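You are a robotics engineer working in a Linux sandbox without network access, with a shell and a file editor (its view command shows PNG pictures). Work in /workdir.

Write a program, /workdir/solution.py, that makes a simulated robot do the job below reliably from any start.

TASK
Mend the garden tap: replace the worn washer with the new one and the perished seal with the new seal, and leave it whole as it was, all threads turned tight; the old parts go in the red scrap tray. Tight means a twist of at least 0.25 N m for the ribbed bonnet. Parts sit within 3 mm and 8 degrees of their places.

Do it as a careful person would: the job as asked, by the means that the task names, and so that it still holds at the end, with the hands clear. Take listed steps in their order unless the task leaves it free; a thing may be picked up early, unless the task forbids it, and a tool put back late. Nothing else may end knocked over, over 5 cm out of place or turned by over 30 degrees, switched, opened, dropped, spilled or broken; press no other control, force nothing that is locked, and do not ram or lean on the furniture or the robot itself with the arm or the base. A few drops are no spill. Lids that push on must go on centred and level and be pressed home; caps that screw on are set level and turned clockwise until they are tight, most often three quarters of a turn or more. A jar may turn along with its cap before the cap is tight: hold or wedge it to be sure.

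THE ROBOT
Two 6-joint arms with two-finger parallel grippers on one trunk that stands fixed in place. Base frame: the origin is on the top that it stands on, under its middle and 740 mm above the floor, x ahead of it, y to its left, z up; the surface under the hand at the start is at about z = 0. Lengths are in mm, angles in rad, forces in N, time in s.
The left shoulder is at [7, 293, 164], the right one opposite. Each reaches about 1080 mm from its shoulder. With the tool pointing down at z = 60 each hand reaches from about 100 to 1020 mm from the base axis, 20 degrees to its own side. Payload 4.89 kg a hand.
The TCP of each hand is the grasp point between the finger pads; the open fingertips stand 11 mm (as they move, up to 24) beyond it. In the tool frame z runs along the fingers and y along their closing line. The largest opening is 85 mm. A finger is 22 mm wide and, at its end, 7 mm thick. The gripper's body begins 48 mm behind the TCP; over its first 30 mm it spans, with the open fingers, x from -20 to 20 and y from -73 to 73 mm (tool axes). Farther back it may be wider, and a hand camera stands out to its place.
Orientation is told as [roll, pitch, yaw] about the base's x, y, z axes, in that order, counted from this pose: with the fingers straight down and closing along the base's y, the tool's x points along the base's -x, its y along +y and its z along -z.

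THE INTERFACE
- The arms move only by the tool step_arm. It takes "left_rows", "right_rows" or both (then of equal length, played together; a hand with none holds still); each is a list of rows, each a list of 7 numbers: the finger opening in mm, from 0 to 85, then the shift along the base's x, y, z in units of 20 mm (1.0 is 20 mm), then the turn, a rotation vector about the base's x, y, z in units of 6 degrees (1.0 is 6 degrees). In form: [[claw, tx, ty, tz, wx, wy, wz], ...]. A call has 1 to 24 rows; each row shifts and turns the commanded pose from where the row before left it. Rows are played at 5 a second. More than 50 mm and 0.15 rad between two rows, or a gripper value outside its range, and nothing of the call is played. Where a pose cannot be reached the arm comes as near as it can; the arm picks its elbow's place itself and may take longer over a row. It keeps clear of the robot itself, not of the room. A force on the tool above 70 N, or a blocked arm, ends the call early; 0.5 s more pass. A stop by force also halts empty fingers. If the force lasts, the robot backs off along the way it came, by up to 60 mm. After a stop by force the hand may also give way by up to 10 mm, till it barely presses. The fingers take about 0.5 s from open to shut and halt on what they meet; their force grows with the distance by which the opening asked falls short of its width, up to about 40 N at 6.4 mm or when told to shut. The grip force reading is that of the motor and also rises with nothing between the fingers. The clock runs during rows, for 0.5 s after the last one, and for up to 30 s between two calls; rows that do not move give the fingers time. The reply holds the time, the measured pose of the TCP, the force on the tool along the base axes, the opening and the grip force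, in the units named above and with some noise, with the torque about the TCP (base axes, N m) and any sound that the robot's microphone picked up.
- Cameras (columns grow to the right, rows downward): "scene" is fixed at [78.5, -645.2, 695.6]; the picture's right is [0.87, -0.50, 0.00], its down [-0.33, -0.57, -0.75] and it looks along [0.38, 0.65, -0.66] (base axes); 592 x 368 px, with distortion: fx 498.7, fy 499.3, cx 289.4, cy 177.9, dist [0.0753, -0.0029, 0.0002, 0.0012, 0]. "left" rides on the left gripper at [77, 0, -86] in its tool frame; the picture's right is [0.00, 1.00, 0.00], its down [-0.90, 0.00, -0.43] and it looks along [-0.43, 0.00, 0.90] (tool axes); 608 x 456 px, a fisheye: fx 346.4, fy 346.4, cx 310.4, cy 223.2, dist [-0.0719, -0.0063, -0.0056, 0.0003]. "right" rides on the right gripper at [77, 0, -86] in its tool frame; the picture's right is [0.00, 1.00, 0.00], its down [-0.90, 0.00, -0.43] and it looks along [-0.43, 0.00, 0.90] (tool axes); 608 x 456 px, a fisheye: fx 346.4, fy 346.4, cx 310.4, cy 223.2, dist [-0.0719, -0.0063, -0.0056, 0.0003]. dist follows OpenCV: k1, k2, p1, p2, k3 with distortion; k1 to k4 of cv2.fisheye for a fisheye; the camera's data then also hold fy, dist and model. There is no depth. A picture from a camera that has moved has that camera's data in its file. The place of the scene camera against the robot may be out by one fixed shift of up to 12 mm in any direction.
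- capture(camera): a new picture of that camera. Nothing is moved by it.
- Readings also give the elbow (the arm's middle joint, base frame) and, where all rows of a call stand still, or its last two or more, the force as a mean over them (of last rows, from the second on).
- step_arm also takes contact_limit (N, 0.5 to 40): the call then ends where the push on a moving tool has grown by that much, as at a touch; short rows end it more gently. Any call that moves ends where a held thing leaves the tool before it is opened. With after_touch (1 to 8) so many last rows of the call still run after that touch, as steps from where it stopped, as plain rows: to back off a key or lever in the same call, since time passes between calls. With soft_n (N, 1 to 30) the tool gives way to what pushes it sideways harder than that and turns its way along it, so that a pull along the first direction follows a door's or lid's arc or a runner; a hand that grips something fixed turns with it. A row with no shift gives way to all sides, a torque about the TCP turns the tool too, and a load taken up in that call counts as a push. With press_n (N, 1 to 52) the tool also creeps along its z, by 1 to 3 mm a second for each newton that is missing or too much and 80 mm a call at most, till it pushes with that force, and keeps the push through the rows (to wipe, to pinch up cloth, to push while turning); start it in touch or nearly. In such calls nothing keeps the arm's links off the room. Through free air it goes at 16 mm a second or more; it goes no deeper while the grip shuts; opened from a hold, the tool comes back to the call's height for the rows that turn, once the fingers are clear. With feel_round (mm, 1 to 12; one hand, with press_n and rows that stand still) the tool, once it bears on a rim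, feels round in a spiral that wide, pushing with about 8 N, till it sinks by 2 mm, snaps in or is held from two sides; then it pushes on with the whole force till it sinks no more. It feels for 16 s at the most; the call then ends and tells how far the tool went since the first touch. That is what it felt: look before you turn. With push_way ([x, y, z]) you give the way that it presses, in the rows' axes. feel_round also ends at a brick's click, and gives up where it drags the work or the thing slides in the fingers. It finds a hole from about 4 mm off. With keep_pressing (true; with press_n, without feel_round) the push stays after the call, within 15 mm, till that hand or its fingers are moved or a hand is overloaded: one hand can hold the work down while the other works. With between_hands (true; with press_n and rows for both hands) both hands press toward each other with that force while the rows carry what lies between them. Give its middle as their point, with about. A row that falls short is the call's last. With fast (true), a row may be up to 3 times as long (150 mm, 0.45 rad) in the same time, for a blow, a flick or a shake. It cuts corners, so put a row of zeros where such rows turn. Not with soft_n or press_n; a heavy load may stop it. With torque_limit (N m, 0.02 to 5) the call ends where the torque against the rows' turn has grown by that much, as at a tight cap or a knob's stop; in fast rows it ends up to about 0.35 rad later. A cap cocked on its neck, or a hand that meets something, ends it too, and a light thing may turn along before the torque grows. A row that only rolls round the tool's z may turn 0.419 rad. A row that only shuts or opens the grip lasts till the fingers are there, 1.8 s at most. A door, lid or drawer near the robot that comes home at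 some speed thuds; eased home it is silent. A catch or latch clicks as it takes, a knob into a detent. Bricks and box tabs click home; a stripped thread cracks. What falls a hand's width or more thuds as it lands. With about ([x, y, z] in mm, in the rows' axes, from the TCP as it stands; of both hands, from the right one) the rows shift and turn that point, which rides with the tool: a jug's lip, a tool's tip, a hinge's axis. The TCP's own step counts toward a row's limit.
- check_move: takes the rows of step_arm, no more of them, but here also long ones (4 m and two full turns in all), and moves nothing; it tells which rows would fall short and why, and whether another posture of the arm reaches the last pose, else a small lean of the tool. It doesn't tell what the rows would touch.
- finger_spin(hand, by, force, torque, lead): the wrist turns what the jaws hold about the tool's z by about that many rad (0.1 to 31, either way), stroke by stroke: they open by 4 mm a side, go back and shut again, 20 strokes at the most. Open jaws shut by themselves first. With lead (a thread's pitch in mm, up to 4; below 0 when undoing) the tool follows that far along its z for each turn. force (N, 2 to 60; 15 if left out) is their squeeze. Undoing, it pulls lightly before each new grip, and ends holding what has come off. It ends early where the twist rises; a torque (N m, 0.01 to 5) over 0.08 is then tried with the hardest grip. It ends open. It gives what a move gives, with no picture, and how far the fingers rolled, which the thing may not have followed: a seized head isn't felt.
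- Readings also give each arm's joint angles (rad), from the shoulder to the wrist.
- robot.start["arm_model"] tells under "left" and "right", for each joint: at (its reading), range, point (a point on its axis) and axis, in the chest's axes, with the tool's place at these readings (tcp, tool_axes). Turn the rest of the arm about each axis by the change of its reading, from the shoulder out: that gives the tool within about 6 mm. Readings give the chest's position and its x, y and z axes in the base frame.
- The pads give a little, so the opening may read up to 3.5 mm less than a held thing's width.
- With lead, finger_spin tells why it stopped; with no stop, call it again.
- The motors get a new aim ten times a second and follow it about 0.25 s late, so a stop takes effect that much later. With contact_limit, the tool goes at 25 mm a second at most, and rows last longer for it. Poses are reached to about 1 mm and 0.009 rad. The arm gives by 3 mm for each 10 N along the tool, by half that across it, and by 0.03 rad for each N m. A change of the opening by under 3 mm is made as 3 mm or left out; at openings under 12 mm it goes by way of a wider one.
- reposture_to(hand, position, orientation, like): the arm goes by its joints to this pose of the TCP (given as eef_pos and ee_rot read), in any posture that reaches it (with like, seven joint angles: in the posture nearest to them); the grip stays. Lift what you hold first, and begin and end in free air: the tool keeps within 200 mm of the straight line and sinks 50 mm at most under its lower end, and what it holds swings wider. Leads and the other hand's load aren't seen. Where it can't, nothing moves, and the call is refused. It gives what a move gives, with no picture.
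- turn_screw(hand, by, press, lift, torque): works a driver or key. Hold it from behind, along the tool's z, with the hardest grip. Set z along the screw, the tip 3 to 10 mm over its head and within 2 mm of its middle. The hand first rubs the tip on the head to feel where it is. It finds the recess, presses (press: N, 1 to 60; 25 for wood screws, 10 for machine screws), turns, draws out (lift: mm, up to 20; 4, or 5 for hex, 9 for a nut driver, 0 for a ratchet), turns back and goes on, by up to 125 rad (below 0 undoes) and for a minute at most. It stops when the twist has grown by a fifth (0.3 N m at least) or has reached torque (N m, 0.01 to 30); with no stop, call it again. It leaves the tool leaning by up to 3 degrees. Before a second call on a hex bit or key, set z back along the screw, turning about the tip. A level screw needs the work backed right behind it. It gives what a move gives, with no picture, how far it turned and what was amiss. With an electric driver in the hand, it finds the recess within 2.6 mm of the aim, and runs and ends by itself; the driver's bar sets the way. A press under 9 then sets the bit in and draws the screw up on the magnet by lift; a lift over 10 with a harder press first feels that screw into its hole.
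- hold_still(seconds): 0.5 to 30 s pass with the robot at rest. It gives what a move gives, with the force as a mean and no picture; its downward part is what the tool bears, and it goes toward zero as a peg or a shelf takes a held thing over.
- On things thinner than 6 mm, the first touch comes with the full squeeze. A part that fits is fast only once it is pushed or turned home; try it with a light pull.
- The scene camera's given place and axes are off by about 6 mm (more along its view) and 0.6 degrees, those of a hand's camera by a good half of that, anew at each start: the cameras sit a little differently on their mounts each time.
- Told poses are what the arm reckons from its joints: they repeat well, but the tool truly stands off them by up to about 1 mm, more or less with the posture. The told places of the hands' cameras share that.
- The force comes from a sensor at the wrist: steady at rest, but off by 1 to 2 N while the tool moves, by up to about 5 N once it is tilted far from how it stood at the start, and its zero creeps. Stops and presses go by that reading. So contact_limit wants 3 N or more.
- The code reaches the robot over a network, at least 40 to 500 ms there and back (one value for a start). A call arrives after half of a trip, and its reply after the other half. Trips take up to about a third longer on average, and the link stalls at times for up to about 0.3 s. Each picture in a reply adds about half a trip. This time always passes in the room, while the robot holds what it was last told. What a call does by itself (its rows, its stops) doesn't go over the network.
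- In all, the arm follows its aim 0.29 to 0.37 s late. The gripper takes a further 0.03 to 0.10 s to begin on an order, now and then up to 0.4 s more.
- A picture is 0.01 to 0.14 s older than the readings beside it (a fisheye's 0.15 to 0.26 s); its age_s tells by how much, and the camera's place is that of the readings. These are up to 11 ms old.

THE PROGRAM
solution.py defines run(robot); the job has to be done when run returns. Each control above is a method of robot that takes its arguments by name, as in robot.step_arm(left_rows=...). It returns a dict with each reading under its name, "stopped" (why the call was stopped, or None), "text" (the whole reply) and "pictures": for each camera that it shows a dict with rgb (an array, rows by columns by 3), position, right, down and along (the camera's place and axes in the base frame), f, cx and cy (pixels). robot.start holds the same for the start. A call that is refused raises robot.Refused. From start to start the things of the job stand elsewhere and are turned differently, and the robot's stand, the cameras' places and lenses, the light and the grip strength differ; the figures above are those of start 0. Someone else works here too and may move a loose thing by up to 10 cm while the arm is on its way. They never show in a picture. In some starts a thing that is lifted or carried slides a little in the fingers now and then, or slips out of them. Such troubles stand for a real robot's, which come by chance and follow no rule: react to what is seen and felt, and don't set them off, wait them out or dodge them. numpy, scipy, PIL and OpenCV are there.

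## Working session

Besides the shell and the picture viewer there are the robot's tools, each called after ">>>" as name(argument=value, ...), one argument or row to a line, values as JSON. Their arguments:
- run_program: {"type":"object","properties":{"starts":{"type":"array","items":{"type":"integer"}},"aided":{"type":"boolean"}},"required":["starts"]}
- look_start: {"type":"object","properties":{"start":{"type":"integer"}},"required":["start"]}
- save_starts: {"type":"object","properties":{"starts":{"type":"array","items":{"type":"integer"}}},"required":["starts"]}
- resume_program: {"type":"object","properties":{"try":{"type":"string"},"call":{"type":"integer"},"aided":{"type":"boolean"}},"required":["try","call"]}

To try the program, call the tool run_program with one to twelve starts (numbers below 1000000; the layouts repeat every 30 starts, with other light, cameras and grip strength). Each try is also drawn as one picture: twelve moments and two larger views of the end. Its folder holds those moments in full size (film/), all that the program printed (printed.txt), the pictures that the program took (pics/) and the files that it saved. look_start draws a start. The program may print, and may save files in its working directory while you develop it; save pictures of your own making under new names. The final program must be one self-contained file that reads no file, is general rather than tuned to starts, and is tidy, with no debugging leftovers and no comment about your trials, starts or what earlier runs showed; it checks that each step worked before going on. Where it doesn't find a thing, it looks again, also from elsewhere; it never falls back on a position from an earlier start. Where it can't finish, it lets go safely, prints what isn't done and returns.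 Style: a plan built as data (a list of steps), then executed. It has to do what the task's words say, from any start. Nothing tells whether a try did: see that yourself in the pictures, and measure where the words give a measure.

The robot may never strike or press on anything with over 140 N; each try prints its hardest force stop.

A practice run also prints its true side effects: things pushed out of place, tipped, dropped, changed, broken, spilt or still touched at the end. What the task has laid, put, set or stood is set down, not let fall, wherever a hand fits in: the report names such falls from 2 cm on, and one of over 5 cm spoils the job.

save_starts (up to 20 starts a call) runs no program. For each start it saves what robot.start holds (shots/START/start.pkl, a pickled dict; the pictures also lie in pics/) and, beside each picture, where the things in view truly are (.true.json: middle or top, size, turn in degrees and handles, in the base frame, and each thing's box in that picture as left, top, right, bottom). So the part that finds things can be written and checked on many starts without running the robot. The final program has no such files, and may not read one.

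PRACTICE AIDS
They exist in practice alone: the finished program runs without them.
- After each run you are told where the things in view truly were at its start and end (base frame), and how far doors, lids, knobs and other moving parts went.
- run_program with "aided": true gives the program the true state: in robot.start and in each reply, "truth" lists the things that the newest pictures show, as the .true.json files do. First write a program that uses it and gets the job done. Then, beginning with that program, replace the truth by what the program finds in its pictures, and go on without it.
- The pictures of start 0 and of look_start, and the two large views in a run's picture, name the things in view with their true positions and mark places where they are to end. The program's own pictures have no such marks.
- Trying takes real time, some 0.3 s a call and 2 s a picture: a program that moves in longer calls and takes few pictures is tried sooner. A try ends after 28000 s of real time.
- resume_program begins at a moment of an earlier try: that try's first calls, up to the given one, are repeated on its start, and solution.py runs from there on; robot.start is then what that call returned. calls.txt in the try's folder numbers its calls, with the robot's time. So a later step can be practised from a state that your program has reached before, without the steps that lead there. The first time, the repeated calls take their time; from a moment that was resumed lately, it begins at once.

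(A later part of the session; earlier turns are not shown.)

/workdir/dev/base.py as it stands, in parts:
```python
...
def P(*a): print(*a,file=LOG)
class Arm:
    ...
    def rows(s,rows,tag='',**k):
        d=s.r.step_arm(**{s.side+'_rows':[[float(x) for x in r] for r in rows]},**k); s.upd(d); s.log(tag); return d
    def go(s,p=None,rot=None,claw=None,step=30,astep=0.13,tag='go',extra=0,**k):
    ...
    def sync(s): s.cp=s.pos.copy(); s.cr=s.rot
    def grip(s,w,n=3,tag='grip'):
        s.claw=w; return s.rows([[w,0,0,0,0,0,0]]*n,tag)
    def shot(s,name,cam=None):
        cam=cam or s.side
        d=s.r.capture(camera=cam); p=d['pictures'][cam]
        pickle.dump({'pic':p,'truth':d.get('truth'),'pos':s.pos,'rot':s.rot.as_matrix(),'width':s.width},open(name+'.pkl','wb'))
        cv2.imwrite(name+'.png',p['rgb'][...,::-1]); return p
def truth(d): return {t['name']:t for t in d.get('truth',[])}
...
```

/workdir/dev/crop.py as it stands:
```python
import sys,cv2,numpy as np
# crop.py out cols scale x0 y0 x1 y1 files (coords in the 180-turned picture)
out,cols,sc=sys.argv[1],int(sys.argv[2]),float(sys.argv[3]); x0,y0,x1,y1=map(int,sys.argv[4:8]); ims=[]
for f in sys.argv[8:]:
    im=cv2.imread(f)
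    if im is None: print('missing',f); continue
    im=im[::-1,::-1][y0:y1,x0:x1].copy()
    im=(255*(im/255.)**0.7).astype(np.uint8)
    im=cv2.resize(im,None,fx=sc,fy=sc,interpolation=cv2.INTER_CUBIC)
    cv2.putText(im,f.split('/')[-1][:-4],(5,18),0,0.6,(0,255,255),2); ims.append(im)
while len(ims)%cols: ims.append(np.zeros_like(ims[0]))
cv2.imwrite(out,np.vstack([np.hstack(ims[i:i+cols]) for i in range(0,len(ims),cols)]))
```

>>> run_program(
  starts=[1,4,12,14,18,22],
  aided=true,
)

```text
start 1: the program ran to its end; ended at 54 s after 52 calls; force stops 0; side effects: none; picture: runs/014_start1/film.png
truly, at the start (base frame, mm): new washer middle [309.0, -267.0, 16.0], turned 117.0 degrees; new seal middle [431.0, -147.0, 21.0], turned -117.0 degrees; brass spindle middle [268.0, -100.0, 125.0], turned -90.0 degrees; ribbed bonnet middle [268.0, -100.0, 110.0], turned -90.0 degrees; blue handwheel middle [268.0, -100.0, 152.0], turned -90.0 degrees; perished seal middle [268.0, -100.0, 90.0], turned -90.0 degrees; tap scrap top [288.0, 150.0, 4.0], turned -90.0 degrees; garden tap leaflet middle [636.0, -38.0, 133.0], turned -95.0 degrees; steel parts dish middle [648.0, -620.0, 21.0], turned -90.0 degrees; single bobbin block middle [431.0, -147.0, 11.0], turned -117.0 degrees
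truly, at the end (base frame, mm): new washer middle [309.0, -267.0, 16.0], turned 117.0 degrees; new seal middle [410.0, -222.0, 19.0], turned 180.0 degrees; ribbed bonnet middle [268.0, -100.0, 110.0], turned -90.0 degrees; blue handwheel middle [268.0, -100.0, 152.0], turned -90.0 degrees; perished seal middle [268.0, -100.0, 90.0], turned -90.0 degrees; tap scrap top [288.0, 150.0, 4.0], turned -90.0 degrees; single bobbin block middle [431.0, -165.0, 11.0], turned -120.0 degrees; garden tap leaflet middle [636.0, -38.0, 133.0], turned -95.0 degrees; red scrap tray middle [288.0, 150.0, 11.0], turned -90.0 degrees

start 4: the program ran to its end; ended at 43 s after 52 calls; force stops 2, the hardest at 70 N; side effects: tap rests is still touched; picture: runs/014_start4/film.png
truly, at the start (base frame, mm): new washer middle [242.0, -179.0, 16.0], turned -129.0 degrees; new seal middle [355.0, -220.0, 21.0], turned -68.0 degrees; ribbed bonnet middle [268.0, -50.0, 110.0], turned -90.0 degrees; blue handwheel middle [268.0, -50.0, 152.0], turned -90.0 degrees; perished seal middle [268.0, -50.0, 90.0], turned -90.0 degrees; tap scrap top [288.0, 200.0, 4.0], turned -90.0 degrees; garden tap leaflet middle [596.0, 81.0, 133.0], turned -82.0 degrees; single bobbin block middle [355.0, -220.0, 11.0], turned -68.0 degrees
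truly, at the end (base frame, mm): new washer middle [242.0, -179.0, 16.0], turned -129.0 degrees; new seal middle [350.0, -266.0, 21.0], turned -38.0 degrees; ribbed bonnet middle [268.0, -50.0, 110.0], turned -90.0 degrees; blue handwheel middle [268.0, -50.0, 152.0], turned -90.0 degrees; perished seal middle [268.0, -50.0, 90.0], turned -90.0 degrees; tap scrap top [288.0, 200.0, 4.0], turned -90.0 degrees; single bobbin block middle [350.0, -268.0, 11.0], turned -63.0 degrees; garden tap leaflet middle [596.0, 81.0, 133.0], turned -82.0 degrees; steel parts dish middle [648.0, -570.0, 21.0], turned -90.0 degrees

start 12: the program ran to its end; ended at 16 s after 8 calls; force stops 0; side effects: none; picture: runs/014_start12/film.png
truly, at the start (base frame, mm): new washer middle [359.0, -17.0, 16.0], turned -109.0 degrees; new seal middle [387.0, -167.0, 21.0], turned -63.0 degrees; brass spindle middle [268.0, 0.0, 125.0], turned -90.0 degrees; ribbed bonnet middle [268.0, 0.0, 110.0], turned -90.0 degrees; blue handwheel middle [268.0, 0.0, 152.0], turned -90.0 degrees; perished seal middle [268.0, 0.0, 90.0], turned -90.0 degrees; tap scrap top [288.0, 250.0, 4.0], turned -90.0 degrees; lid middle [678.0, 480.0, 153.0], turned -90.0 degrees; penetrating oil can middle [678.0, 480.0, 81.0], turned -90.0 degrees; garden tap leaflet middle [598.0, 31.0, 133.0], turned -94.0 degrees; single bobbin block middle [387.0, -167.0, 11.0], turned -63.0 degrees
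truly, at the end (base frame, mm): new washer middle [359.0, -17.0, 16.0], turned -109.0 degrees; new seal middle [388.0, -167.0, 21.0], turned -145.0 degrees; brass spindle middle [268.0, 0.0, 125.0], turned -90.0 degrees; ribbed bonnet middle [268.0, 0.0, 110.0], turned -90.0 degrees; blue handwheel middle [268.0, 0.0, 152.0], turned -90.0 degrees; perished seal middle [268.0, 0.0, 90.0], turned -90.0 degrees; tap scrap top [288.0, 250.0, 4.0], turned -90.0 degrees; single bobbin block middle [388.0, -166.0, 11.0], turned -67.0 degrees; garden tap leaflet middle [598.0, 31.0, 133.0], turned -94.0 degrees; lid middle [678.0, 480.0, 153.0], turned -90.0 degrees; penetrating oil can middle [678.0, 480.0, 81.0], turned -90.0 degrees; red scrap tray middle [288.0, 250.0, 11.0], turned -90.0 degrees; steel parts dish middle [648.0, -520.0, 21.0], turned -90.0 degrees

start 14: the program ran to its end; ended at 26 s after 8 calls; force stops 0; side effects: none; picture: runs/014_start14/film.png
truly, at the start (base frame, mm): new washer middle [472.0, -76.0, 16.0], turned 128.0 degrees; new seal middle [305.0, -138.0, 21.0], turned -90.0 degrees; ribbed bonnet middle [268.0, 0.0, 110.0], turned -90.0 degrees; blue handwheel middle [268.0, 0.0, 152.0], turned -90.0 degrees; perished seal middle [268.0, 0.0, 90.0], turned -90.0 degrees; tap scrap top [288.0, 250.0, 4.0], turned -90.0 degrees; garden tap leaflet middle [611.0, -72.0, 133.0], turned -87.0 degrees; lid middle [678.0, 480.0, 153.0], turned -90.0 degrees; penetrating oil can middle [678.0, 480.0, 81.0], turned -90.0 degrees; single bobbin block middle [305.0, -138.0, 11.0], turned -90.0 degrees
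truly, at the end (base frame, mm): new washer middle [472.0, -76.0, 16.0], turned 128.0 degrees; new seal middle [325.0, -176.0, 7.0], turned -129.0 degrees; ribbed bonnet middle [268.0, 0.0, 110.0], turned -90.0 degrees; blue handwheel middle [268.0, 0.0, 152.0], turned -90.0 degrees; perished seal middle [268.0, 0.0, 90.0], turned -90.0 degrees; tap scrap top [288.0, 250.0, 4.0], turned -90.0 degrees; single bobbin block middle [313.0, -133.0, 11.0], turned -116.0 degrees; garden tap leaflet middle [611.0, -72.0, 133.0], turned -87.0 degrees; lid middle [678.0, 480.0, 153.0], turned -90.0 degrees; red scrap tray middle [288.0, 250.0, 11.0], turned -90.0 degrees; penetrating oil can middle [678.0, 480.0, 81.0], turned -90.0 degrees

start 18: the program ran to its end; ended at 50 s after 52 calls; force stops 1, the hardest at 70 N; side effects: none; picture: runs/014_start18/film.png
truly, at the start (base frame, mm): new washer middle [108.0, -96.0, 16.0], turned -71.0 degrees; new seal middle [357.0, -189.0, 21.0], turned -102.0 degrees; ribbed bonnet middle [268.0, 0.0, 110.0], turned -90.0 degrees; blue handwheel middle [268.0, 0.0, 152.0], turned -90.0 degrees; perished seal middle [268.0, 0.0, 90.0], turned -90.0 degrees; tap scrap top [288.0, 250.0, 4.0], turned -90.0 degrees; garden tap leaflet middle [544.0, 98.0, 133.0], turned -88.0 degrees; single bobbin block middle [357.0, -189.0, 11.0], turned -102.0 degrees
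truly, at the end (base frame, mm): new washer middle [108.0, -96.0, 16.0], turned -71.0 degrees; new seal middle [351.0, -265.0, 19.0], turned 180.0 degrees; ribbed bonnet middle [268.0, 0.0, 110.0], turned -90.0 degrees; blue handwheel middle [268.0, 0.0, 152.0], turned -90.0 degrees; perished seal middle [268.0, 0.0, 90.0], turned -90.0 degrees; tap scrap top [288.0, 250.0, 4.0], turned -90.0 degrees; single bobbin block middle [358.0, -190.0, 11.0], turned -101.0 degrees; garden tap leaflet middle [544.0, 98.0, 133.0], turned -88.0 degrees; steel parts dish middle [648.0, -520.0, 21.0], turned -90.0 degrees

start 22: the program ran to its end; ended at 18 s after 8 calls; force stops 0; side effects: none; picture: runs/014_start22/film.png
truly, at the start (base frame, mm): new washer middle [170.0, -126.0, 16.0], turned -101.0 degrees; new seal middle [381.0, -221.0, 21.0], turned -103.0 degrees; ribbed bonnet middle [268.0, -150.0, 110.0], turned -90.0 degrees; blue handwheel middle [268.0, -150.0, 152.0], turned -90.0 degrees; perished seal middle [268.0, -150.0, 90.0], turned -90.0 degrees; tap scrap top [288.0, 100.0, 4.0], turned -90.0 degrees; garden tap leaflet middle [552.0, -155.0, 133.0], turned -90.0 degrees; single bobbin block middle [381.0, -221.0, 11.0], turned -103.0 degrees; red scrap tray middle [288.0, 100.0, 11.0], turned -90.0 degrees
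truly, at the end (base frame, mm): new washer middle [170.0, -126.0, 16.0], turned -101.0 degrees; new seal middle [390.0, -221.0, 22.0], turned 169.0 degrees; ribbed bonnet middle [268.0, -150.0, 110.0], turned -90.0 degrees; blue handwheel middle [268.0, -150.0, 152.0], turned -90.0 degrees; perished seal middle [268.0, -150.0, 90.0], turned -90.0 degrees; tap scrap top [288.0, 100.0, 4.0], turned -90.0 degrees; single bobbin block middle [395.0, -221.0, 11.0], turned -107.0 degrees; garden tap leaflet middle [552.0, -155.0, 133.0], turned -90.0 degrees; red scrap tray middle [288.0, 100.0, 11.0], turned -90.0 degrees
```

```bash
cd /workdir; for f in runs/014*/log.txt; do echo $f; grep -h ^ST $f| sed 's/\.0\([],]\)/\1/g'; done
```

```text
runs/014_start1/log.txt
ST g [ 430.8 -147.3   38.4] F 1.0 w 36.8 gf 30.9 ring [431, -147, 21] 1 [19, 23] blk [431, -147, 11] 
ST 40 [ 430.8 -147.1   39.4] F -0.4 w 36.0 gf 26.7 ring [431, -147, 22] 1 [20, 24] blk [431, -147, 11] 
ST 41.5 [ 431.1 -147.    42.7] F 0.0 w 30.1 gf 7.4 ring [430, -134, 39] 88 [13, 64] blk [432, -149, 11]  the held thing left
ST 43 [ 431.1 -146.9   42.9] F -0.4 w 30.1 gf 7.2 ring [430, -136, 38] 82 [13, 64] blk [432, -149, 11] 
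ST 44.5 [ 430.8 -146.9   44.6] F 0.1 w 30.1 gf 6.5 ring [430, -141, 38] 65 [14, 62] blk [431, -149, 12] 
ST 46 [ 430.7 -146.7   46. ] F -0.1 w 30.1 gf 5.2 ring [430, -143, 38] 56 [15, 60] blk [431, -149, 13] 
ST shut [ 430.5 -146.8   46.2] F 0.3 w 3.5 gf 35.3 ring [432, -147, 37] 90 [12, 62] blk [430, -165, 11]  the held thing left
ST up [ 430.4 -146.8   60.3] F -1.4 w 3.5 gf 34.8 ring [432, -147, 52] 90 [27, 77] blk [430, -165, 11] 
ST open12 [ 420.6 -221.6   32.3] F 0.3 w 12.0 gf 0.0 ring [410, -222, 19] 90 [-6, 44] blk [430, -165, 11] 
ST open15.5 [ 420.5 -221.6   32.3] F 0.5 w 16.0 gf 0.1 ring [410, -222, 19] 90 [-6, 44] blk [430, -165, 11] 
ST open19 [ 420.5 -221.6   32.3] F 0.4 w 18.9 gf 0.1 ring [410, -222, 19] 90 [-6, 44] blk [430, -165, 11] 
ST open22.5 [ 420.5 -221.6   32.3] F 0.5 w 22.7 gf 0.1 ring [410, -222, 19] 90 [-6, 44] blk [430, -165, 11] 
ST open26 [ 420.6 -221.6   32.2] F 0.4 w 25.9 gf 0.0 ring [410, -222, 19] 90 [-6, 44] blk [430, -165, 11] 
ST open29.5 [ 420.6 -221.6   32.2] F 0.5 w 30.1 gf 0.1 ring [410, -222, 19] 90 [-6, 44] blk [430, -165, 11] 
ST open33 [ 420.6 -221.6   32.2] F 0.4 w 32.8 gf 0.1 ring [410, -222, 19] 90 [-6, 44] blk [430, -165, 11] 
ST open36.5 [ 420.6 -221.6   32.1] F 0.5 w 36.8 gf 0.2 ring [410, -222, 19] 90 [-6, 44] blk [430, -165, 11] 
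ST free [ 420.6 -221.7   32.1] F 0.4 w 46.1 gf 0.1 ring [410, -222, 19] 90 [-6, 44] blk [430, -165, 11] 
ST close40 [ 409.7 -222.1   30.4] F -0.6 w 40.0 gf 0.0 ring [410, -222, 19] 90 [-6, 44] blk [431, -165, 11] 
ST close35 [ 409.7 -222.1   30.4] F -0.5 w 34.7 gf 0.0 ring [410, -222, 19] 90 [-6, 44] blk [431, -165, 11] 
ST close31.5 [ 409.7 -222.1   30.4] F -0.5 w 32.0 gf 0.1 ring [410, -222, 19] 90 [-6, 44] blk [431, -165, 11] 
ST close28 [ 409.7 -222.1   30.4] F -0.4 w 28.0 gf 0.1 ring [410, -222, 19] 90 [-6, 44] blk [431, -165, 11] 
ST lift [ 410.1 -222.1   39.9] F -1.0 w 28.0 gf 0.0 ring [410, -222, 19] 90 [-6, 44] blk [431, -165, 11] 
runs/014_start12/log.txt
ST ['time: 14.1', 'fingers rolled: 1.501', 'strokes: 2']
ST spin [ 386.7 -166.9   46.8] F 0.0 w 55.3 gf 0.1 ring [388, -167, 21] 0 [19, 23] blk [388, -166, 11] 
ST rep [ 386.5 -166.7   58.6] F -0.1 w 55.3 gf 0.1 ring [388, -167, 21] 0 [19, 23] blk [388, -166, 11] 
runs/014_start14/log.txt
ST ['time: 24.4', 'fingers rolled: 1.047', 'strokes: 2', 'stopped: the grip shut on nothing']
ST spin [ 305.3 -138.3   45.6] F -0.1 w 0.0 gf 31.8 ring [325, -176, 7] 15 [-2, 15] blk [313, -133, 11] 
ST rep [ 305.1 -138.1   57.3] F 0.0 w 0.0 gf 33.6 ring [325, -176, 7] 15 [-2, 15] blk [313, -133, 11] 
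runs/014_start18/log.txt
ST g [ 356.7 -189.2   38.4] F 1.8 w 38.0 gf 25.4 ring [357, -189, 21] 0 [19, 23] blk [357, -189, 11] 
ST 40 [ 356.6 -189.    42.7] F 3.1 w 27.2 gf 3.5 ring [358, -189, 36] 48 [21, 51] blk [358, -189, 11]  the force on the to
ST 41.5 [ 356.6 -189.    42.5] F 5.9 w 27.6 gf 3.7 ring [358, -189, 37] 52 [22, 53] blk [358, -189, 11] 
ST 43 [ 356.4 -189.1   42.3] F 0.3 w 27.6 gf 3.7 ring [358, -189, 37] 51 [21, 52] blk [358, -189, 11] 
ST 44.5 [ 356.4 -189.1   43.1] F -0.6 w 27.6 gf 3.6 ring [358, -189, 38] 52 [22, 53] blk [358, -189, 12] 
ST 46 [ 356.4 -189.4   45. ] F -0.6 w 27.6 gf 3.2 ring [358, -189, 40] 52 [24, 55] blk [358, -189, 13] 
ST shut [ 356.6 -189.4   45.4] F 3.0 w 3.6 gf 26.6 ring [361, -189, 40] 90 [21, 58] blk [358, -190, 11] 
ST up [ 356.6 -189.2   59.1] F -0.1 w 3.6 gf 26.1 ring [361, -189, 53] 90 [35, 72] blk [358, -190, 11] 
ST open12 [ 347.4 -264.6   31.3] F 0.0 w 12.0 gf 0.0 ring [351, -265, 19] 90 [1, 38] blk [358, -190, 11] 
ST open15.5 [ 347.4 -264.6   31.3] F 0.0 w 16.0 gf 0.1 ring [351, -265, 19] 90 [1, 38] blk [358, -190, 11] 
ST open19 [ 347.4 -264.6   31.3] F 0.5 w 18.8 gf 0.1 ring [351, -265, 19] 90 [1, 38] blk [358, -190, 11] 
ST open22.5 [ 347.4 -264.6   31.3] F 0.2 w 22.8 gf 0.1 ring [351, -265, 19] 90 [1, 38] blk [358, -190, 11] 
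ST open26 [ 347.4 -264.6   31.3] F 0.4 w 26.0 gf 0.0 ring [351, -265, 19] 90 [1, 38] blk [358, -190, 11] 
ST open29.5 [ 347.4 -264.6   31.3] F 0.1 w 30.0 gf 0.1 ring [351, -265, 19] 90 [1, 38] blk [358, -190, 11] 
ST open33 [ 347.4 -264.6   31.3] F -0.1 w 32.8 gf 0.1 ring [351, -265, 19] 90 [1, 38] blk [358, -190, 11] 
ST open36.5 [ 347.4 -264.6   31.3] F 0.4 w 36.8 gf 0.0 ring [351, -265, 19] 90 [1, 38] blk [358, -190, 11] 
ST free [ 347.4 -264.6   31.3] F 0.3 w 46.0 gf 0.1 ring [351, -265, 19] 90 [1, 38] blk [358, -190, 11] 
ST close40 [ 350.7 -265.3   22.4] F 1.1 w 39.6 gf 0.1 ring [351, -265, 19] 90 [1, 38] blk [358, -190, 11] 
ST close35 [ 350.3 -265.1   23. ] F 2.3 w 33.6 gf 0.0 ring [351, -265, 19] 90 [1, 38] blk [358, -190, 11] 
ST close31.5 [ 350.2 -265.1   23.2] F 5.3 w 31.6 gf 0.2 ring [351, -265, 19] 90 [1, 38] blk [358, -190, 11] 
ST close28 [ 350.3 -265.3   23.4] F 6.4 w 28.8 gf 0.4 ring [351, -265, 19] 90 [1, 38] blk [358, -190, 11] 
ST lift [ 350.7 -265.5   39.8] F -0.3 w 28.8 gf 0.1 ring [351, -265, 19] 90 [1, 38] blk [358, -190, 11] 
runs/014_start22/log.txt
ST ['time: 15.3', 'fingers rolled: 1.501', 'strokes: 2']
ST spin [ 380.7 -220.5   39.6] F -0.3 w 56.4 gf 0.1 ring [390, -221, 22] 10 [16, 27] blk [395, -221, 11] 
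ST rep [ 380.2 -220.7   51.5] F -0.4 w 56.4 gf 0.0 ring [390, -221, 22] 10 [16, 27] blk [395, -221, 11] 
runs/014_start4/log.txt
ST g [ 354.6 -219.8   38.8] F 0.1 w 37.6 gf 38.1 ring [355, -219, 21] 0 [19, 23] blk [355, -220, 11] 
ST 40 [ 355.6 -220.    41.9] F -0.6 w 36.8 gf 29.0 ring [356, -219, 22] 6 [19, 26] blk [356, -222, 11]  the held thing left
ST 41.5 [ 354.7 -219.7   41.6] F -0.4 w 37.2 gf 38.8 ring [355, -219, 22] 6 [18, 26] blk [356, -222, 11] 
ST 43 [ 355.4 -219.2   44.3] F 1.4 w 31.2 gf 1.2 ring [358, -218, 31] 34 [15, 47] blk [357, -222, 11]  the held thing left
ST 44.5 [ 355.  -220.1   44.5] F -0.2 w 31.2 gf 0.3 ring [357, -220, 31] 34 [15, 47] blk [357, -222, 11] 
ST 46 [ 354.8 -220.2   45.4] F -0.8 w 31.2 gf 0.3 ring [357, -220, 32] 33 [16, 47] blk [357, -222, 11] 
ST shut [ 354.5 -220.4   45.6] F 0.8 w 22.8 gf 0.1 ring [356, -208, 19] 28 [5, 32] blk [357, -221, 11]  the force on the to
ST up [ 354.4 -220.4   59.8] F -0.9 w 8.4 gf 38.5 ring [355, -207, 31] 31 [16, 46] blk [357, -221, 11] 
ST open12 [ 345.9 -296.8   45.8] F -0.3 w 12.0 gf 0.0 ring [347, -281, 22] 7 [17, 27] blk [348, -278, 11] 
ST open15.5 [ 346.  -296.7   45.7] F 0.2 w 15.2 gf 0.1 ring [347, -281, 22] 7 [17, 26] blk [348, -278, 11] 
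ST open19 [ 346.  -296.7   45.7] F -0.3 w 19.2 gf 0.0 ring [346, -281, 22] 8 [17, 27] blk [348, -277, 11] 
ST open22.5 [ 346.  -296.7   45.6] F -0.2 w 22.0 gf 0.0 ring [346, -281, 22] 8 [17, 27] blk [348, -277, 11] 
ST open26 [ 346.  -296.7   45.6] F -0.5 w 26.0 gf 0.2 ring [346, -281, 22] 8 [17, 27] blk [348, -277, 11] 
ST open29.5 [ 346.  -296.7   45.5] F -0.4 w 29.2 gf 0.1 ring [346, -281, 22] 8 [17, 27] blk [348, -277, 11] 
ST open33 [ 346.  -296.7   45.5] F -0.4 w 33.2 gf 0.0 ring [346, -281, 22] 8 [17, 27] blk [348, -277, 11] 
ST open36.5 [ 346.  -296.7   45.4] F -0.3 w 36.4 gf 0.0 ring [346, -281, 22] 8 [17, 27] blk [348, -277, 11] 
ST free [ 345.9 -296.7   45.4] F -0.4 w 46.4 gf 0.1 ring [347, -278, 21] 0 [19, 23] blk [348, -277, 11] 
ST close40 [ 347.8 -277.7   36.8] F 3.7 w 39.2 gf 0.5 ring [349, -273, 21] 0 [19, 23] blk [349, -275, 11] 
ST close35 [ 348.  -277.5   37.3] F 3.3 w 34.8 gf 0.7 ring [349, -272, 21] 0 [19, 23] blk [349, -274, 11] 
ST close31.5 [ 348.5 -277.8   38.5] F 1.7 w 29.6 gf 0.1 ring [349, -270, 21] 0 [19, 23] blk [350, -271, 11]  the held thing left
ST close28 [ 348.8 -277.5   38.7] F 3.3 w 29.6 gf 0.4 ring [350, -269, 21] 0 [19, 23] blk [350, -271, 11] 
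ST lift [ 348.9 -277.4   41.9] F 2.4 w 28.8 gf 0.0 ring [350, -266, 21] 0 [19, 23] blk [350, -268, 11] 
```

```bash
cd /workdir && python3 dev/crop.py v/a.png 6 1.5 200 40 400 260 runs/014_start1/{z40,z41.5,z43,z44.5,z46,shut}.png runs/014_start18/{z40,z41.5,z43,z44.5,z46,shut}.png runs/014_start4/{z40,z41.5,z43,z44.5,z46,shut}.png
```

```text
(no output)
```

View /workdir/v/a.png

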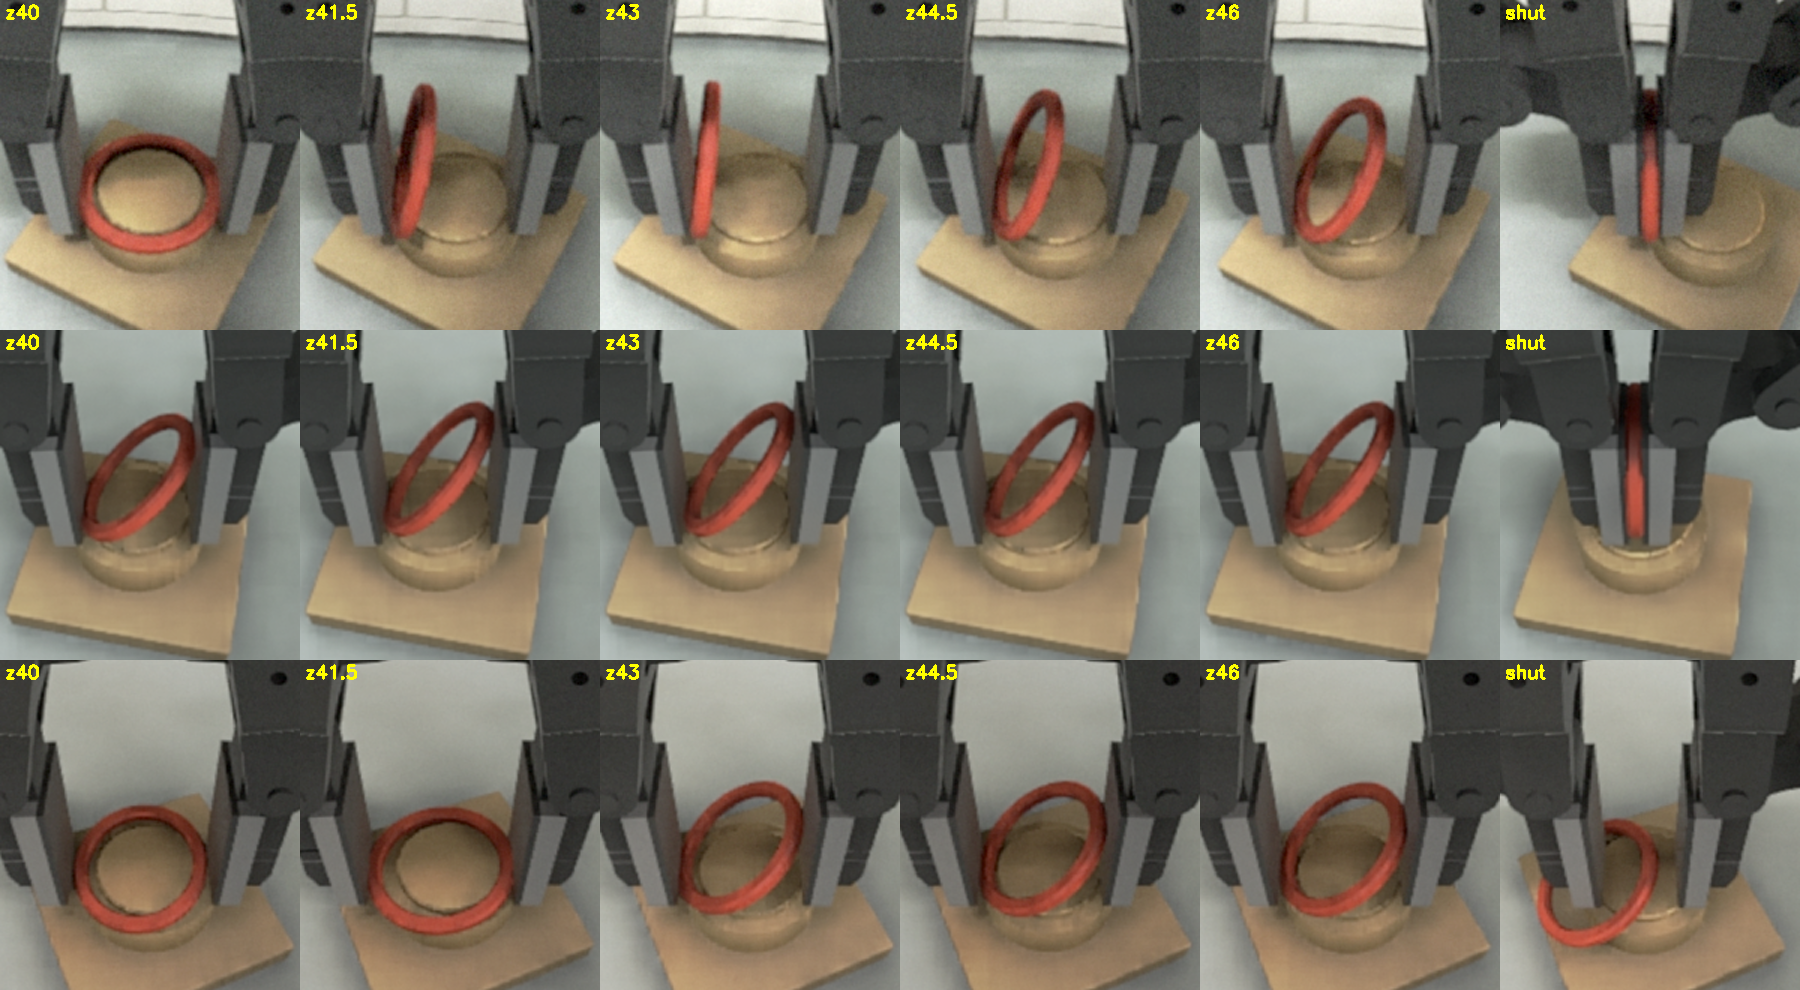

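```bash
cd /workdir && cat > dev/e11.py <<'E'
def tt(robot,A,shot):
    A.shot(shot); return {t['name']:t for t in pickle.load(open(shot+'.pkl','rb'))['truth']}
def run(robot):
    T=truth(robot.start); c=np.array(T['new seal']['centre'])
    k0={431:0,355:1,387:2,305:3,357:4,381:5,284:6,321:7}[int(c[0])]
    A=Arm(robot,'right'); A.claw=48
    A.go([c[0],c[1],330],step=45)
    for k,zg in enumerate([40.5,41.3,39.7,40.5,39]):
        A.go([c[0],c[1],60],claw=48,step=45); A.go([c[0],c[1],zg])
        A.rows([[40,0,0,0,0,0,0]]*2,'pre'); z0=A.pos[2]
        if k0%2: d=A.rows([[0,0,0,0,0,0,0],[0,0,0,2.45,0,0,0],[0,0,0,0,0,0,0]],'pick')
        else: d=A.rows([[0,0,0,0,0,0,0],[0,0,0,5,0,0,0],[0,0,0,0,0,0,0]],'pick',fast=True)
        A.claw=0; A.sync(); w1=A.width; st=(d['stopped'] or '')[30:50]; z1=A.pos[2]
        A.go([c[0],c[1],80],extra=5); T=tt(robot,A,f'h{k}'); r=T.get('new seal',{'centre':[0,0,0],'tilt':-1}); rel=np.array(r['centre'])-A.pos; w2=A.width; gf=A.last['right_finger_force']
        b=np.array(T['single bobbin block']['centre'])
        held=r['centre'][2]>40; ser=[]
        if held:
            A.go([b[0]-rel[0],b[1]-rel[1],max(50,28-rel[2])])
            w=w2-3
            while w<37:
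                A.grip(w,2); ser.append((round(w),A.width,A.last['right_finger_force'])); w+=4
                if A.last['right_finger_force']<0.5 and w>w2+6: break
            A.grip(42)
        A.go([A.cp[0],A.cp[1],70],claw=48); T=tt(robot,A,f'e{k}'); r2=T.get('new seal',{'centre':[0,0,0],'tilt':-1})
        P('RES','row' if k0%2 else 'fast','z',z0,z1,st,'w',w1,w2,'gf',gf,'HELD' if held else 'lost','rel',rel,'tilt',r['tilt'],ser,'-> after',np.array(r2['centre'])-T['single bobbin block']['centre'],r2['tilt'])
        c=np.array(r2['centre'])
        if r2['tilt']>3 or abs(c[2]-21)>1: break
E
cat dev/base.py dev/e11.py > solution.py
```

```text
(no output)
```

>>> run_program(
  starts=[1,4,12,14,18,22],
  aided=true,
)

```text
start 1: the program ran to its end; ended at 78 s after 53 calls; force stops 0; side effects: none; picture: runs/015_start1/film.png
truly, at the start (base frame, mm): new washer middle [309.0, -267.0, 16.0], turned 117.0 degrees; new seal middle [431.0, -147.0, 21.0], turned -117.0 degrees; brass spindle middle [268.0, -100.0, 125.0], turned -90.0 degrees; ribbed bonnet middle [268.0, -100.0, 110.0], turned -90.0 degrees; blue handwheel middle [268.0, -100.0, 152.0], turned -90.0 degrees; perished seal middle [268.0, -100.0, 90.0], turned -90.0 degrees; tap scrap top [288.0, 150.0, 4.0], turned -90.0 degrees; garden tap leaflet middle [636.0, -38.0, 133.0], turned -95.0 degrees; steel parts dish middle [648.0, -620.0, 21.0], turned -90.0 degrees; single bobbin block middle [431.0, -147.0, 11.0], turned -117.0 degrees
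truly, at the end (base frame, mm): new washer middle [309.0, -267.0, 16.0], turned 117.0 degrees; new seal middle [379.0, -67.0, 18.0], turned -84.0 degrees; ribbed bonnet middle [268.0, -100.0, 110.0], turned -90.0 degrees; blue handwheel middle [268.0, -100.0, 152.0], turned -90.0 degrees; perished seal middle [268.0, -100.0, 90.0], turned -90.0 degrees; tap scrap top [288.0, 150.0, 4.0], turned -90.0 degrees; single bobbin block middle [395.0, -67.0, 11.0], turned -83.0 degrees; garden tap leaflet middle [636.0, -38.0, 133.0], turned -95.0 degrees; red scrap tray middle [288.0, 150.0, 11.0], turned -90.0 degrees

start 4: the program ran to its end; ended at 17 s after 14 calls; force stops 0; side effects: none; picture: runs/015_start4/film.png
truly, at the start (base frame, mm): new washer middle [242.0, -179.0, 16.0], turned -129.0 degrees; new seal middle [355.0, -220.0, 21.0], turned -68.0 degrees; ribbed bonnet middle [268.0, -50.0, 110.0], turned -90.0 degrees; blue handwheel middle [268.0, -50.0, 152.0], turned -90.0 degrees; perished seal middle [268.0, -50.0, 90.0], turned -90.0 degrees; tap scrap top [288.0, 200.0, 4.0], turned -90.0 degrees; garden tap leaflet middle [596.0, 81.0, 133.0], turned -82.0 degrees; single bobbin block middle [355.0, -220.0, 11.0], turned -68.0 degrees
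truly, at the end (base frame, mm): new washer middle [242.0, -179.0, 16.0], turned -129.0 degrees; new seal middle [356.0, -218.0, 41.0], turned 0.0 degrees; ribbed bonnet middle [268.0, -50.0, 110.0], turned -90.0 degrees; blue handwheel middle [268.0, -50.0, 152.0], turned -90.0 degrees; perished seal middle [268.0, -50.0, 90.0], turned -90.0 degrees; tap scrap top [288.0, 200.0, 4.0], turned -90.0 degrees; single bobbin block middle [354.0, -219.0, 11.0], turned -70.0 degrees; garden tap leaflet middle [596.0, 81.0, 133.0], turned -82.0 degrees; red scrap tray middle [288.0, 200.0, 11.0], turned -90.0 degrees

start 12: the program ran to its end; ended at 85 s after 66 calls; force stops 0; side effects: none; picture: runs/015_start12/film.png
truly, at the start (base frame, mm): new washer middle [359.0, -17.0, 16.0], turned -109.0 degrees; new seal middle [387.0, -167.0, 21.0], turned -63.0 degrees; brass spindle middle [268.0, 0.0, 125.0], turned -90.0 degrees; ribbed bonnet middle [268.0, 0.0, 110.0], turned -90.0 degrees; blue handwheel middle [268.0, 0.0, 152.0], turned -90.0 degrees; perished seal middle [268.0, 0.0, 90.0], turned -90.0 degrees; tap scrap top [288.0, 250.0, 4.0], turned -90.0 degrees; lid middle [678.0, 480.0, 153.0], turned -90.0 degrees; penetrating oil can middle [678.0, 480.0, 81.0], turned -90.0 degrees; garden tap leaflet middle [598.0, 31.0, 133.0], turned -94.0 degrees; single bobbin block middle [387.0, -167.0, 11.0], turned -63.0 degrees
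truly, at the end (base frame, mm): new washer middle [359.0, -17.0, 16.0], turned -109.0 degrees; new seal middle [390.0, -170.0, 21.0], turned -60.0 degrees; brass spindle middle [268.0, 0.0, 125.0], turned -90.0 degrees; ribbed bonnet middle [268.0, 0.0, 110.0], turned -90.0 degrees; blue handwheel middle [268.0, 0.0, 152.0], turned -90.0 degrees; perished seal middle [268.0, 0.0, 90.0], turned -90.0 degrees; tap scrap top [288.0, 250.0, 4.0], turned -90.0 degrees; single bobbin block middle [389.0, -171.0, 11.0], turned -61.0 degrees; garden tap leaflet middle [598.0, 31.0, 133.0], turned -94.0 degrees; lid middle [678.0, 480.0, 153.0], turned -90.0 degrees; penetrating oil can middle [678.0, 480.0, 81.0], turned -90.0 degrees; steel parts dish middle [648.0, -520.0, 21.0], turned -90.0 degrees; red scrap tray middle [288.0, 250.0, 11.0], turned -90.0 degrees

start 14: the program ran to its end; ended at 34 s after 27 calls; force stops 1, the hardest at 70 N; side effects: none; picture: runs/015_start14/film.png
truly, at the start (base frame, mm): new washer middle [472.0, -76.0, 16.0], turned 128.0 degrees; new seal middle [305.0, -138.0, 21.0], turned -90.0 degrees; ribbed bonnet middle [268.0, 0.0, 110.0], turned -90.0 degrees; blue handwheel middle [268.0, 0.0, 152.0], turned -90.0 degrees; perished seal middle [268.0, 0.0, 90.0], turned -90.0 degrees; tap scrap top [288.0, 250.0, 4.0], turned -90.0 degrees; garden tap leaflet middle [611.0, -72.0, 133.0], turned -87.0 degrees; lid middle [678.0, 480.0, 153.0], turned -90.0 degrees; penetrating oil can middle [678.0, 480.0, 81.0], turned -90.0 degrees; single bobbin block middle [305.0, -138.0, 11.0], turned -90.0 degrees
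truly, at the end (base frame, mm): new washer middle [472.0, -76.0, 16.0], turned 128.0 degrees; new seal middle [296.0, -145.0, 22.0], turned -91.0 degrees; ribbed bonnet middle [268.0, 0.0, 110.0], turned -90.0 degrees; blue handwheel middle [268.0, 0.0, 152.0], turned -90.0 degrees; perished seal middle [268.0, 0.0, 90.0], turned -90.0 degrees; tap scrap top [288.0, 250.0, 4.0], turned -90.0 degrees; single bobbin block middle [296.0, -149.0, 11.0], turned -97.0 degrees; garden tap leaflet middle [611.0, -72.0, 133.0], turned -87.0 degrees; lid middle [678.0, 480.0, 153.0], turned -90.0 degrees; red scrap tray middle [288.0, 250.0, 11.0], turned -90.0 degrees; penetrating oil can middle [678.0, 480.0, 81.0], turned -90.0 degrees

start 18: the program ran to its end; ended at 12 s after 9 calls; force stops 0; side effects: none; picture: runs/015_start18/film.png
truly, at the start (base frame, mm): new washer middle [108.0, -96.0, 16.0], turned -71.0 degrees; new seal middle [357.0, -189.0, 21.0], turned -102.0 degrees; ribbed bonnet middle [268.0, 0.0, 110.0], turned -90.0 degrees; blue handwheel middle [268.0, 0.0, 152.0], turned -90.0 degrees; perished seal middle [268.0, 0.0, 90.0], turned -90.0 degrees; tap scrap top [288.0, 250.0, 4.0], turned -90.0 degrees; garden tap leaflet middle [544.0, 98.0, 133.0], turned -88.0 degrees; single bobbin block middle [357.0, -189.0, 11.0], turned -102.0 degrees
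truly, at the end (base frame, mm): new washer middle [108.0, -96.0, 16.0], turned -71.0 degrees; new seal middle [348.0, -216.0, 13.0], turned -174.0 degrees; ribbed bonnet middle [268.0, 0.0, 110.0], turned -90.0 degrees; blue handwheel middle [268.0, 0.0, 152.0], turned -90.0 degrees; perished seal middle [268.0, 0.0, 90.0], turned -90.0 degrees; tap scrap top [288.0, 250.0, 4.0], turned -90.0 degrees; single bobbin block middle [357.0, -189.0, 11.0], turned -102.0 degrees; garden tap leaflet middle [544.0, 98.0, 133.0], turned -88.0 degrees; steel parts dish middle [648.0, -520.0, 21.0], turned -90.0 degrees; red scrap tray middle [288.0, 250.0, 11.0], turned -90.0 degrees

start 22: the program ran to its end; ended at 42 s after 27 calls; force stops 0; side effects: none; picture: runs/015_start22/film.png
truly, at the start (base frame, mm): new washer middle [170.0, -126.0, 16.0], turned -101.0 degrees; new seal middle [381.0, -221.0, 21.0], turned -103.0 degrees; ribbed bonnet middle [268.0, -150.0, 110.0], turned -90.0 degrees; blue handwheel middle [268.0, -150.0, 152.0], turned -90.0 degrees; perished seal middle [268.0, -150.0, 90.0], turned -90.0 degrees; tap scrap top [288.0, 100.0, 4.0], turned -90.0 degrees; garden tap leaflet middle [552.0, -155.0, 133.0], turned -90.0 degrees; single bobbin block middle [381.0, -221.0, 11.0], turned -103.0 degrees; red scrap tray middle [288.0, 100.0, 11.0], turned -90.0 degrees
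truly, at the end (base frame, mm): new washer middle [170.0, -126.0, 16.0], turned -101.0 degrees; new seal middle [383.0, -224.0, 41.0], turned 0.0 degrees; ribbed bonnet middle [268.0, -150.0, 110.0], turned -90.0 degrees; blue handwheel middle [268.0, -150.0, 152.0], turned -90.0 degrees; perished seal middle [268.0, -150.0, 90.0], turned -90.0 degrees; tap scrap top [288.0, 100.0, 4.0], turned -90.0 degrees; single bobbin block middle [382.0, -223.0, 11.0], turned -105.0 degrees; garden tap leaflet middle [552.0, -155.0, 133.0], turned -90.0 degrees; red scrap tray middle [288.0, 100.0, 11.0], turned -90.0 degrees
```

```bash
cd /workdir; for f in runs/015*/log.txt; do echo $f; grep -h ^RES $f| sed 's/\.0\([],]\)/\1/g'; done
```

```text
runs/015_start1/log.txt
RES fast z 39.9 140.6  w 16.8 16.8 gf 39.0 HELD rel [ -0.2  -0.4 -20.7] tilt 10 [(14, 17.3, 14.8), (18, 17.6, 0.2), (22, 21.6, 0.1)] -> after [ 0.  0. 10.] 0
RES fast z 41.1 141.8  w 16.8 16.8 gf 38.7 HELD rel [  0.4   0.  -22. ] tilt 8 [(14, 17.3, 14.1), (18, 17.6, 0.0), (22, 21.6, 0.0)] -> after [ 0.  1. 10.] 0
RES fast z 38.4 139.2  w 16.8 16.8 gf 38.9 HELD rel [  0.1  -0.4 -21.6] tilt 2 [(14, 17.3, 14.6), (18, 17.6, 0.0), (22, 22.1, 0.0)] -> after [ 0.  0. 10.] 0
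RES fast z 40.0 140.1  w 17.3 17.3 gf 38.6 HELD rel [  7.2  -0.3 -14.5] tilt 41 [(14, 17.6, 11.9), (18, 18.9, 0.1), (22, 22.7, 0.0)] -> after [-16.   0.   7.] 28
runs/015_start12/log.txt
RES fast z 40.6 140.5  w 17.2 17.2 gf 31.1 HELD rel [  1.2   0.  -21.5] tilt 6 [(14, 17.7, 9.7), (18, 18.4, 0.1), (22, 22.4, 0.0)] -> after [ 1.  0. 10.] 0
RES fast z 41.3 141.7  w 16.8 16.8 gf 31.0 HELD rel [ -0.2   0.8 -23.7] tilt 1 [(14, 17.2, 9.4), (18, 17.7, 0.0), (22, 21.6, 0.0)] -> after [ 0. -1. 10.] 0
RES fast z 39.5 139.1  w 17.2 17.2 gf 31.2 HELD rel [ -0.6   0.7 -22.4] tilt 5 [(14, 17.7, 9.8), (18, 18, 0.1), (22, 21.9, 0.1)] -> after [ 0.  0. 10.] 0
RES fast z 40.8 141.0  w 16.8 16.8 gf 31.3 HELD rel [  0.2  -0.3 -19.8] tilt 2 [(14, 17.2, 11.8), (18, 18, 0.0), (22, 21.9, 0.0)] -> after [ 0.  1. 10.] 0
RES fast z 39.0 139.2  w 16.8 16.8 gf 30.7 HELD rel [ -1.    0.  -19.3] tilt 10 [(14, 17.7, 9.9), (18, 17.2, 0.1), (22, 21.9, 0.0)] -> after [ 1.  1. 10.] 0
runs/015_start14/log.txt
RES row z 41.3 89.9  w 16.7 16.7 gf 41.4 HELD rel [  0.2  -0.4 -13.4] tilt 2 [(14, 17.3, 15.6), (18, 17.7, 0.1), (22, 21.7, 0.0)] -> after [ 0.  0. 10.] 0
RES row z 40.9 45.6  the force on the to w 16.7 16.7 gf 41.5 HELD rel [  0.   -0.2 -13.7] tilt 5 [(14, 17.3, 15.2), (18, 17.7, 0.4), (22, 21.7, 0.1)] -> after [ 0.  4. 11.] 9
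runs/015_start18/log.txt
RES fast z 40.5 139.8  the held thing left w 0.0 0.0 gf 22.4 lost rel [ -9.2 -26.7 -67.4] tilt 37 [] -> after [ -9. -27.   2.] 37
runs/015_start22/log.txt
RES row z 40.4 89.7  w 17.2 17.2 gf 40.2 HELD rel [  1.9  -0.5 -20.5] tilt 5 [(14, 17.6, 11.6), (18, 18, 0.1), (22, 22, 0.0)] -> after [ 1.  0. 10.] 0
RES row z 41.3 90.2  w 3.6 3.6 gf 36.7 HELD rel [ 2.7  0.2 -7.1] tilt 90 [(1, 3.6, 36.8), (5, 3.6, 4.9), (9, 8, 0.0)] -> after [ 1. -1. 30.] 90
runs/015_start4/log.txt
RES row z 40.7 89.8  w 4.0 3.6 gf 34.2 HELD rel [  0.2   0.1 -10. ] tilt 90 [(1, 3.6, 34.7), (5, 3.6, 4.1), (9, 8, 0.2)] -> after [ 2.  1. 30.] 90
```

```bash
cd /workdir && cat > dev/e12.py <<'E'
def tt(robot,A,shot):
    A.shot(shot); return {t['name']:t for t in pickle.load(open(shot+'.pkl','rb'))['truth']}
def run(robot):
    T=truth(robot.start); c=np.array(T['new seal']['centre'])
    k0={431:0,355:1,387:2,305:3,357:4,381:5,284:6,321:7}[int(c[0])]
    A=Arm(robot,'right'); A.claw=48
    A.go([c[0],c[1],330],step=45)
    for k,zg in enumerate([40.8,41.3,40.3,40.8,40.8,40.8]):
        A.go([c[0],c[1],60],claw=48,step=45); A.go([c[0],c[1],zg])
        A.rows([[40,0,0,0,0,0,0]]*2,'pre'); z0=A.pos[2]
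        sg=1 if k%2 else -1
        u=np.array([1,0]) if k0<3 else np.array([0,1]); u=u*sg
        seq={0:[(0,0),(2,0),(2,0),(2,1),(2,1.5),(2,1.5),(2,2),(2,3),(0,10),(0,20)],1:[(0,0),(4,0),(5,3),(5,6),(0,20)],2:[(0,0),(5,0),(12,12),(0,25)]}[k0%3]
        d=A.rows([[0,*(u*a/20),b/20,0,0,0] for a,b in seq],'pick')
        A.claw=0; A.sync(); w1=A.width; st=(d['stopped'] or '')[8:50]; z1=A.pos[2]
        A.go([A.cp[0],A.cp[1],80],extra=5); T=tt(robot,A,f'h{k}'); r=T.get('new seal',{'centre':[0,0,0],'tilt':-1}); rel=np.array(r['centre'])-A.pos; w2=A.width; gf=A.last['right_finger_force']
        b=np.array(T['single bobbin block']['centre'])
        held=r['centre'][2]>40; ser=[]
        if held:
            A.go([b[0]-rel[0],b[1]-rel[1],max(50,28-rel[2])])
            A.grip(42)
        A.go([A.cp[0],A.cp[1],70],claw=48); T=tt(robot,A,f'e{k}'); r2=T.get('new seal',{'centre':[0,0,0],'tilt':-1})
        P('RES',k0,'z',z0,z1,st,'w',w1,w2,'gf',gf,'HELD' if held else 'lost','rel',rel,'tilt',r['tilt'],'blk moved',(b-c)[:2],'-> after',np.array(r2['centre'])-T['single bobbin block']['centre'],r2['tilt'])
        c=np.array(r2['centre'])
        if r2['tilt']>3 or abs(c[2]-21)>1: break
E
cat dev/base.py dev/e12.py > solution.py
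```

```text
(no output)
```

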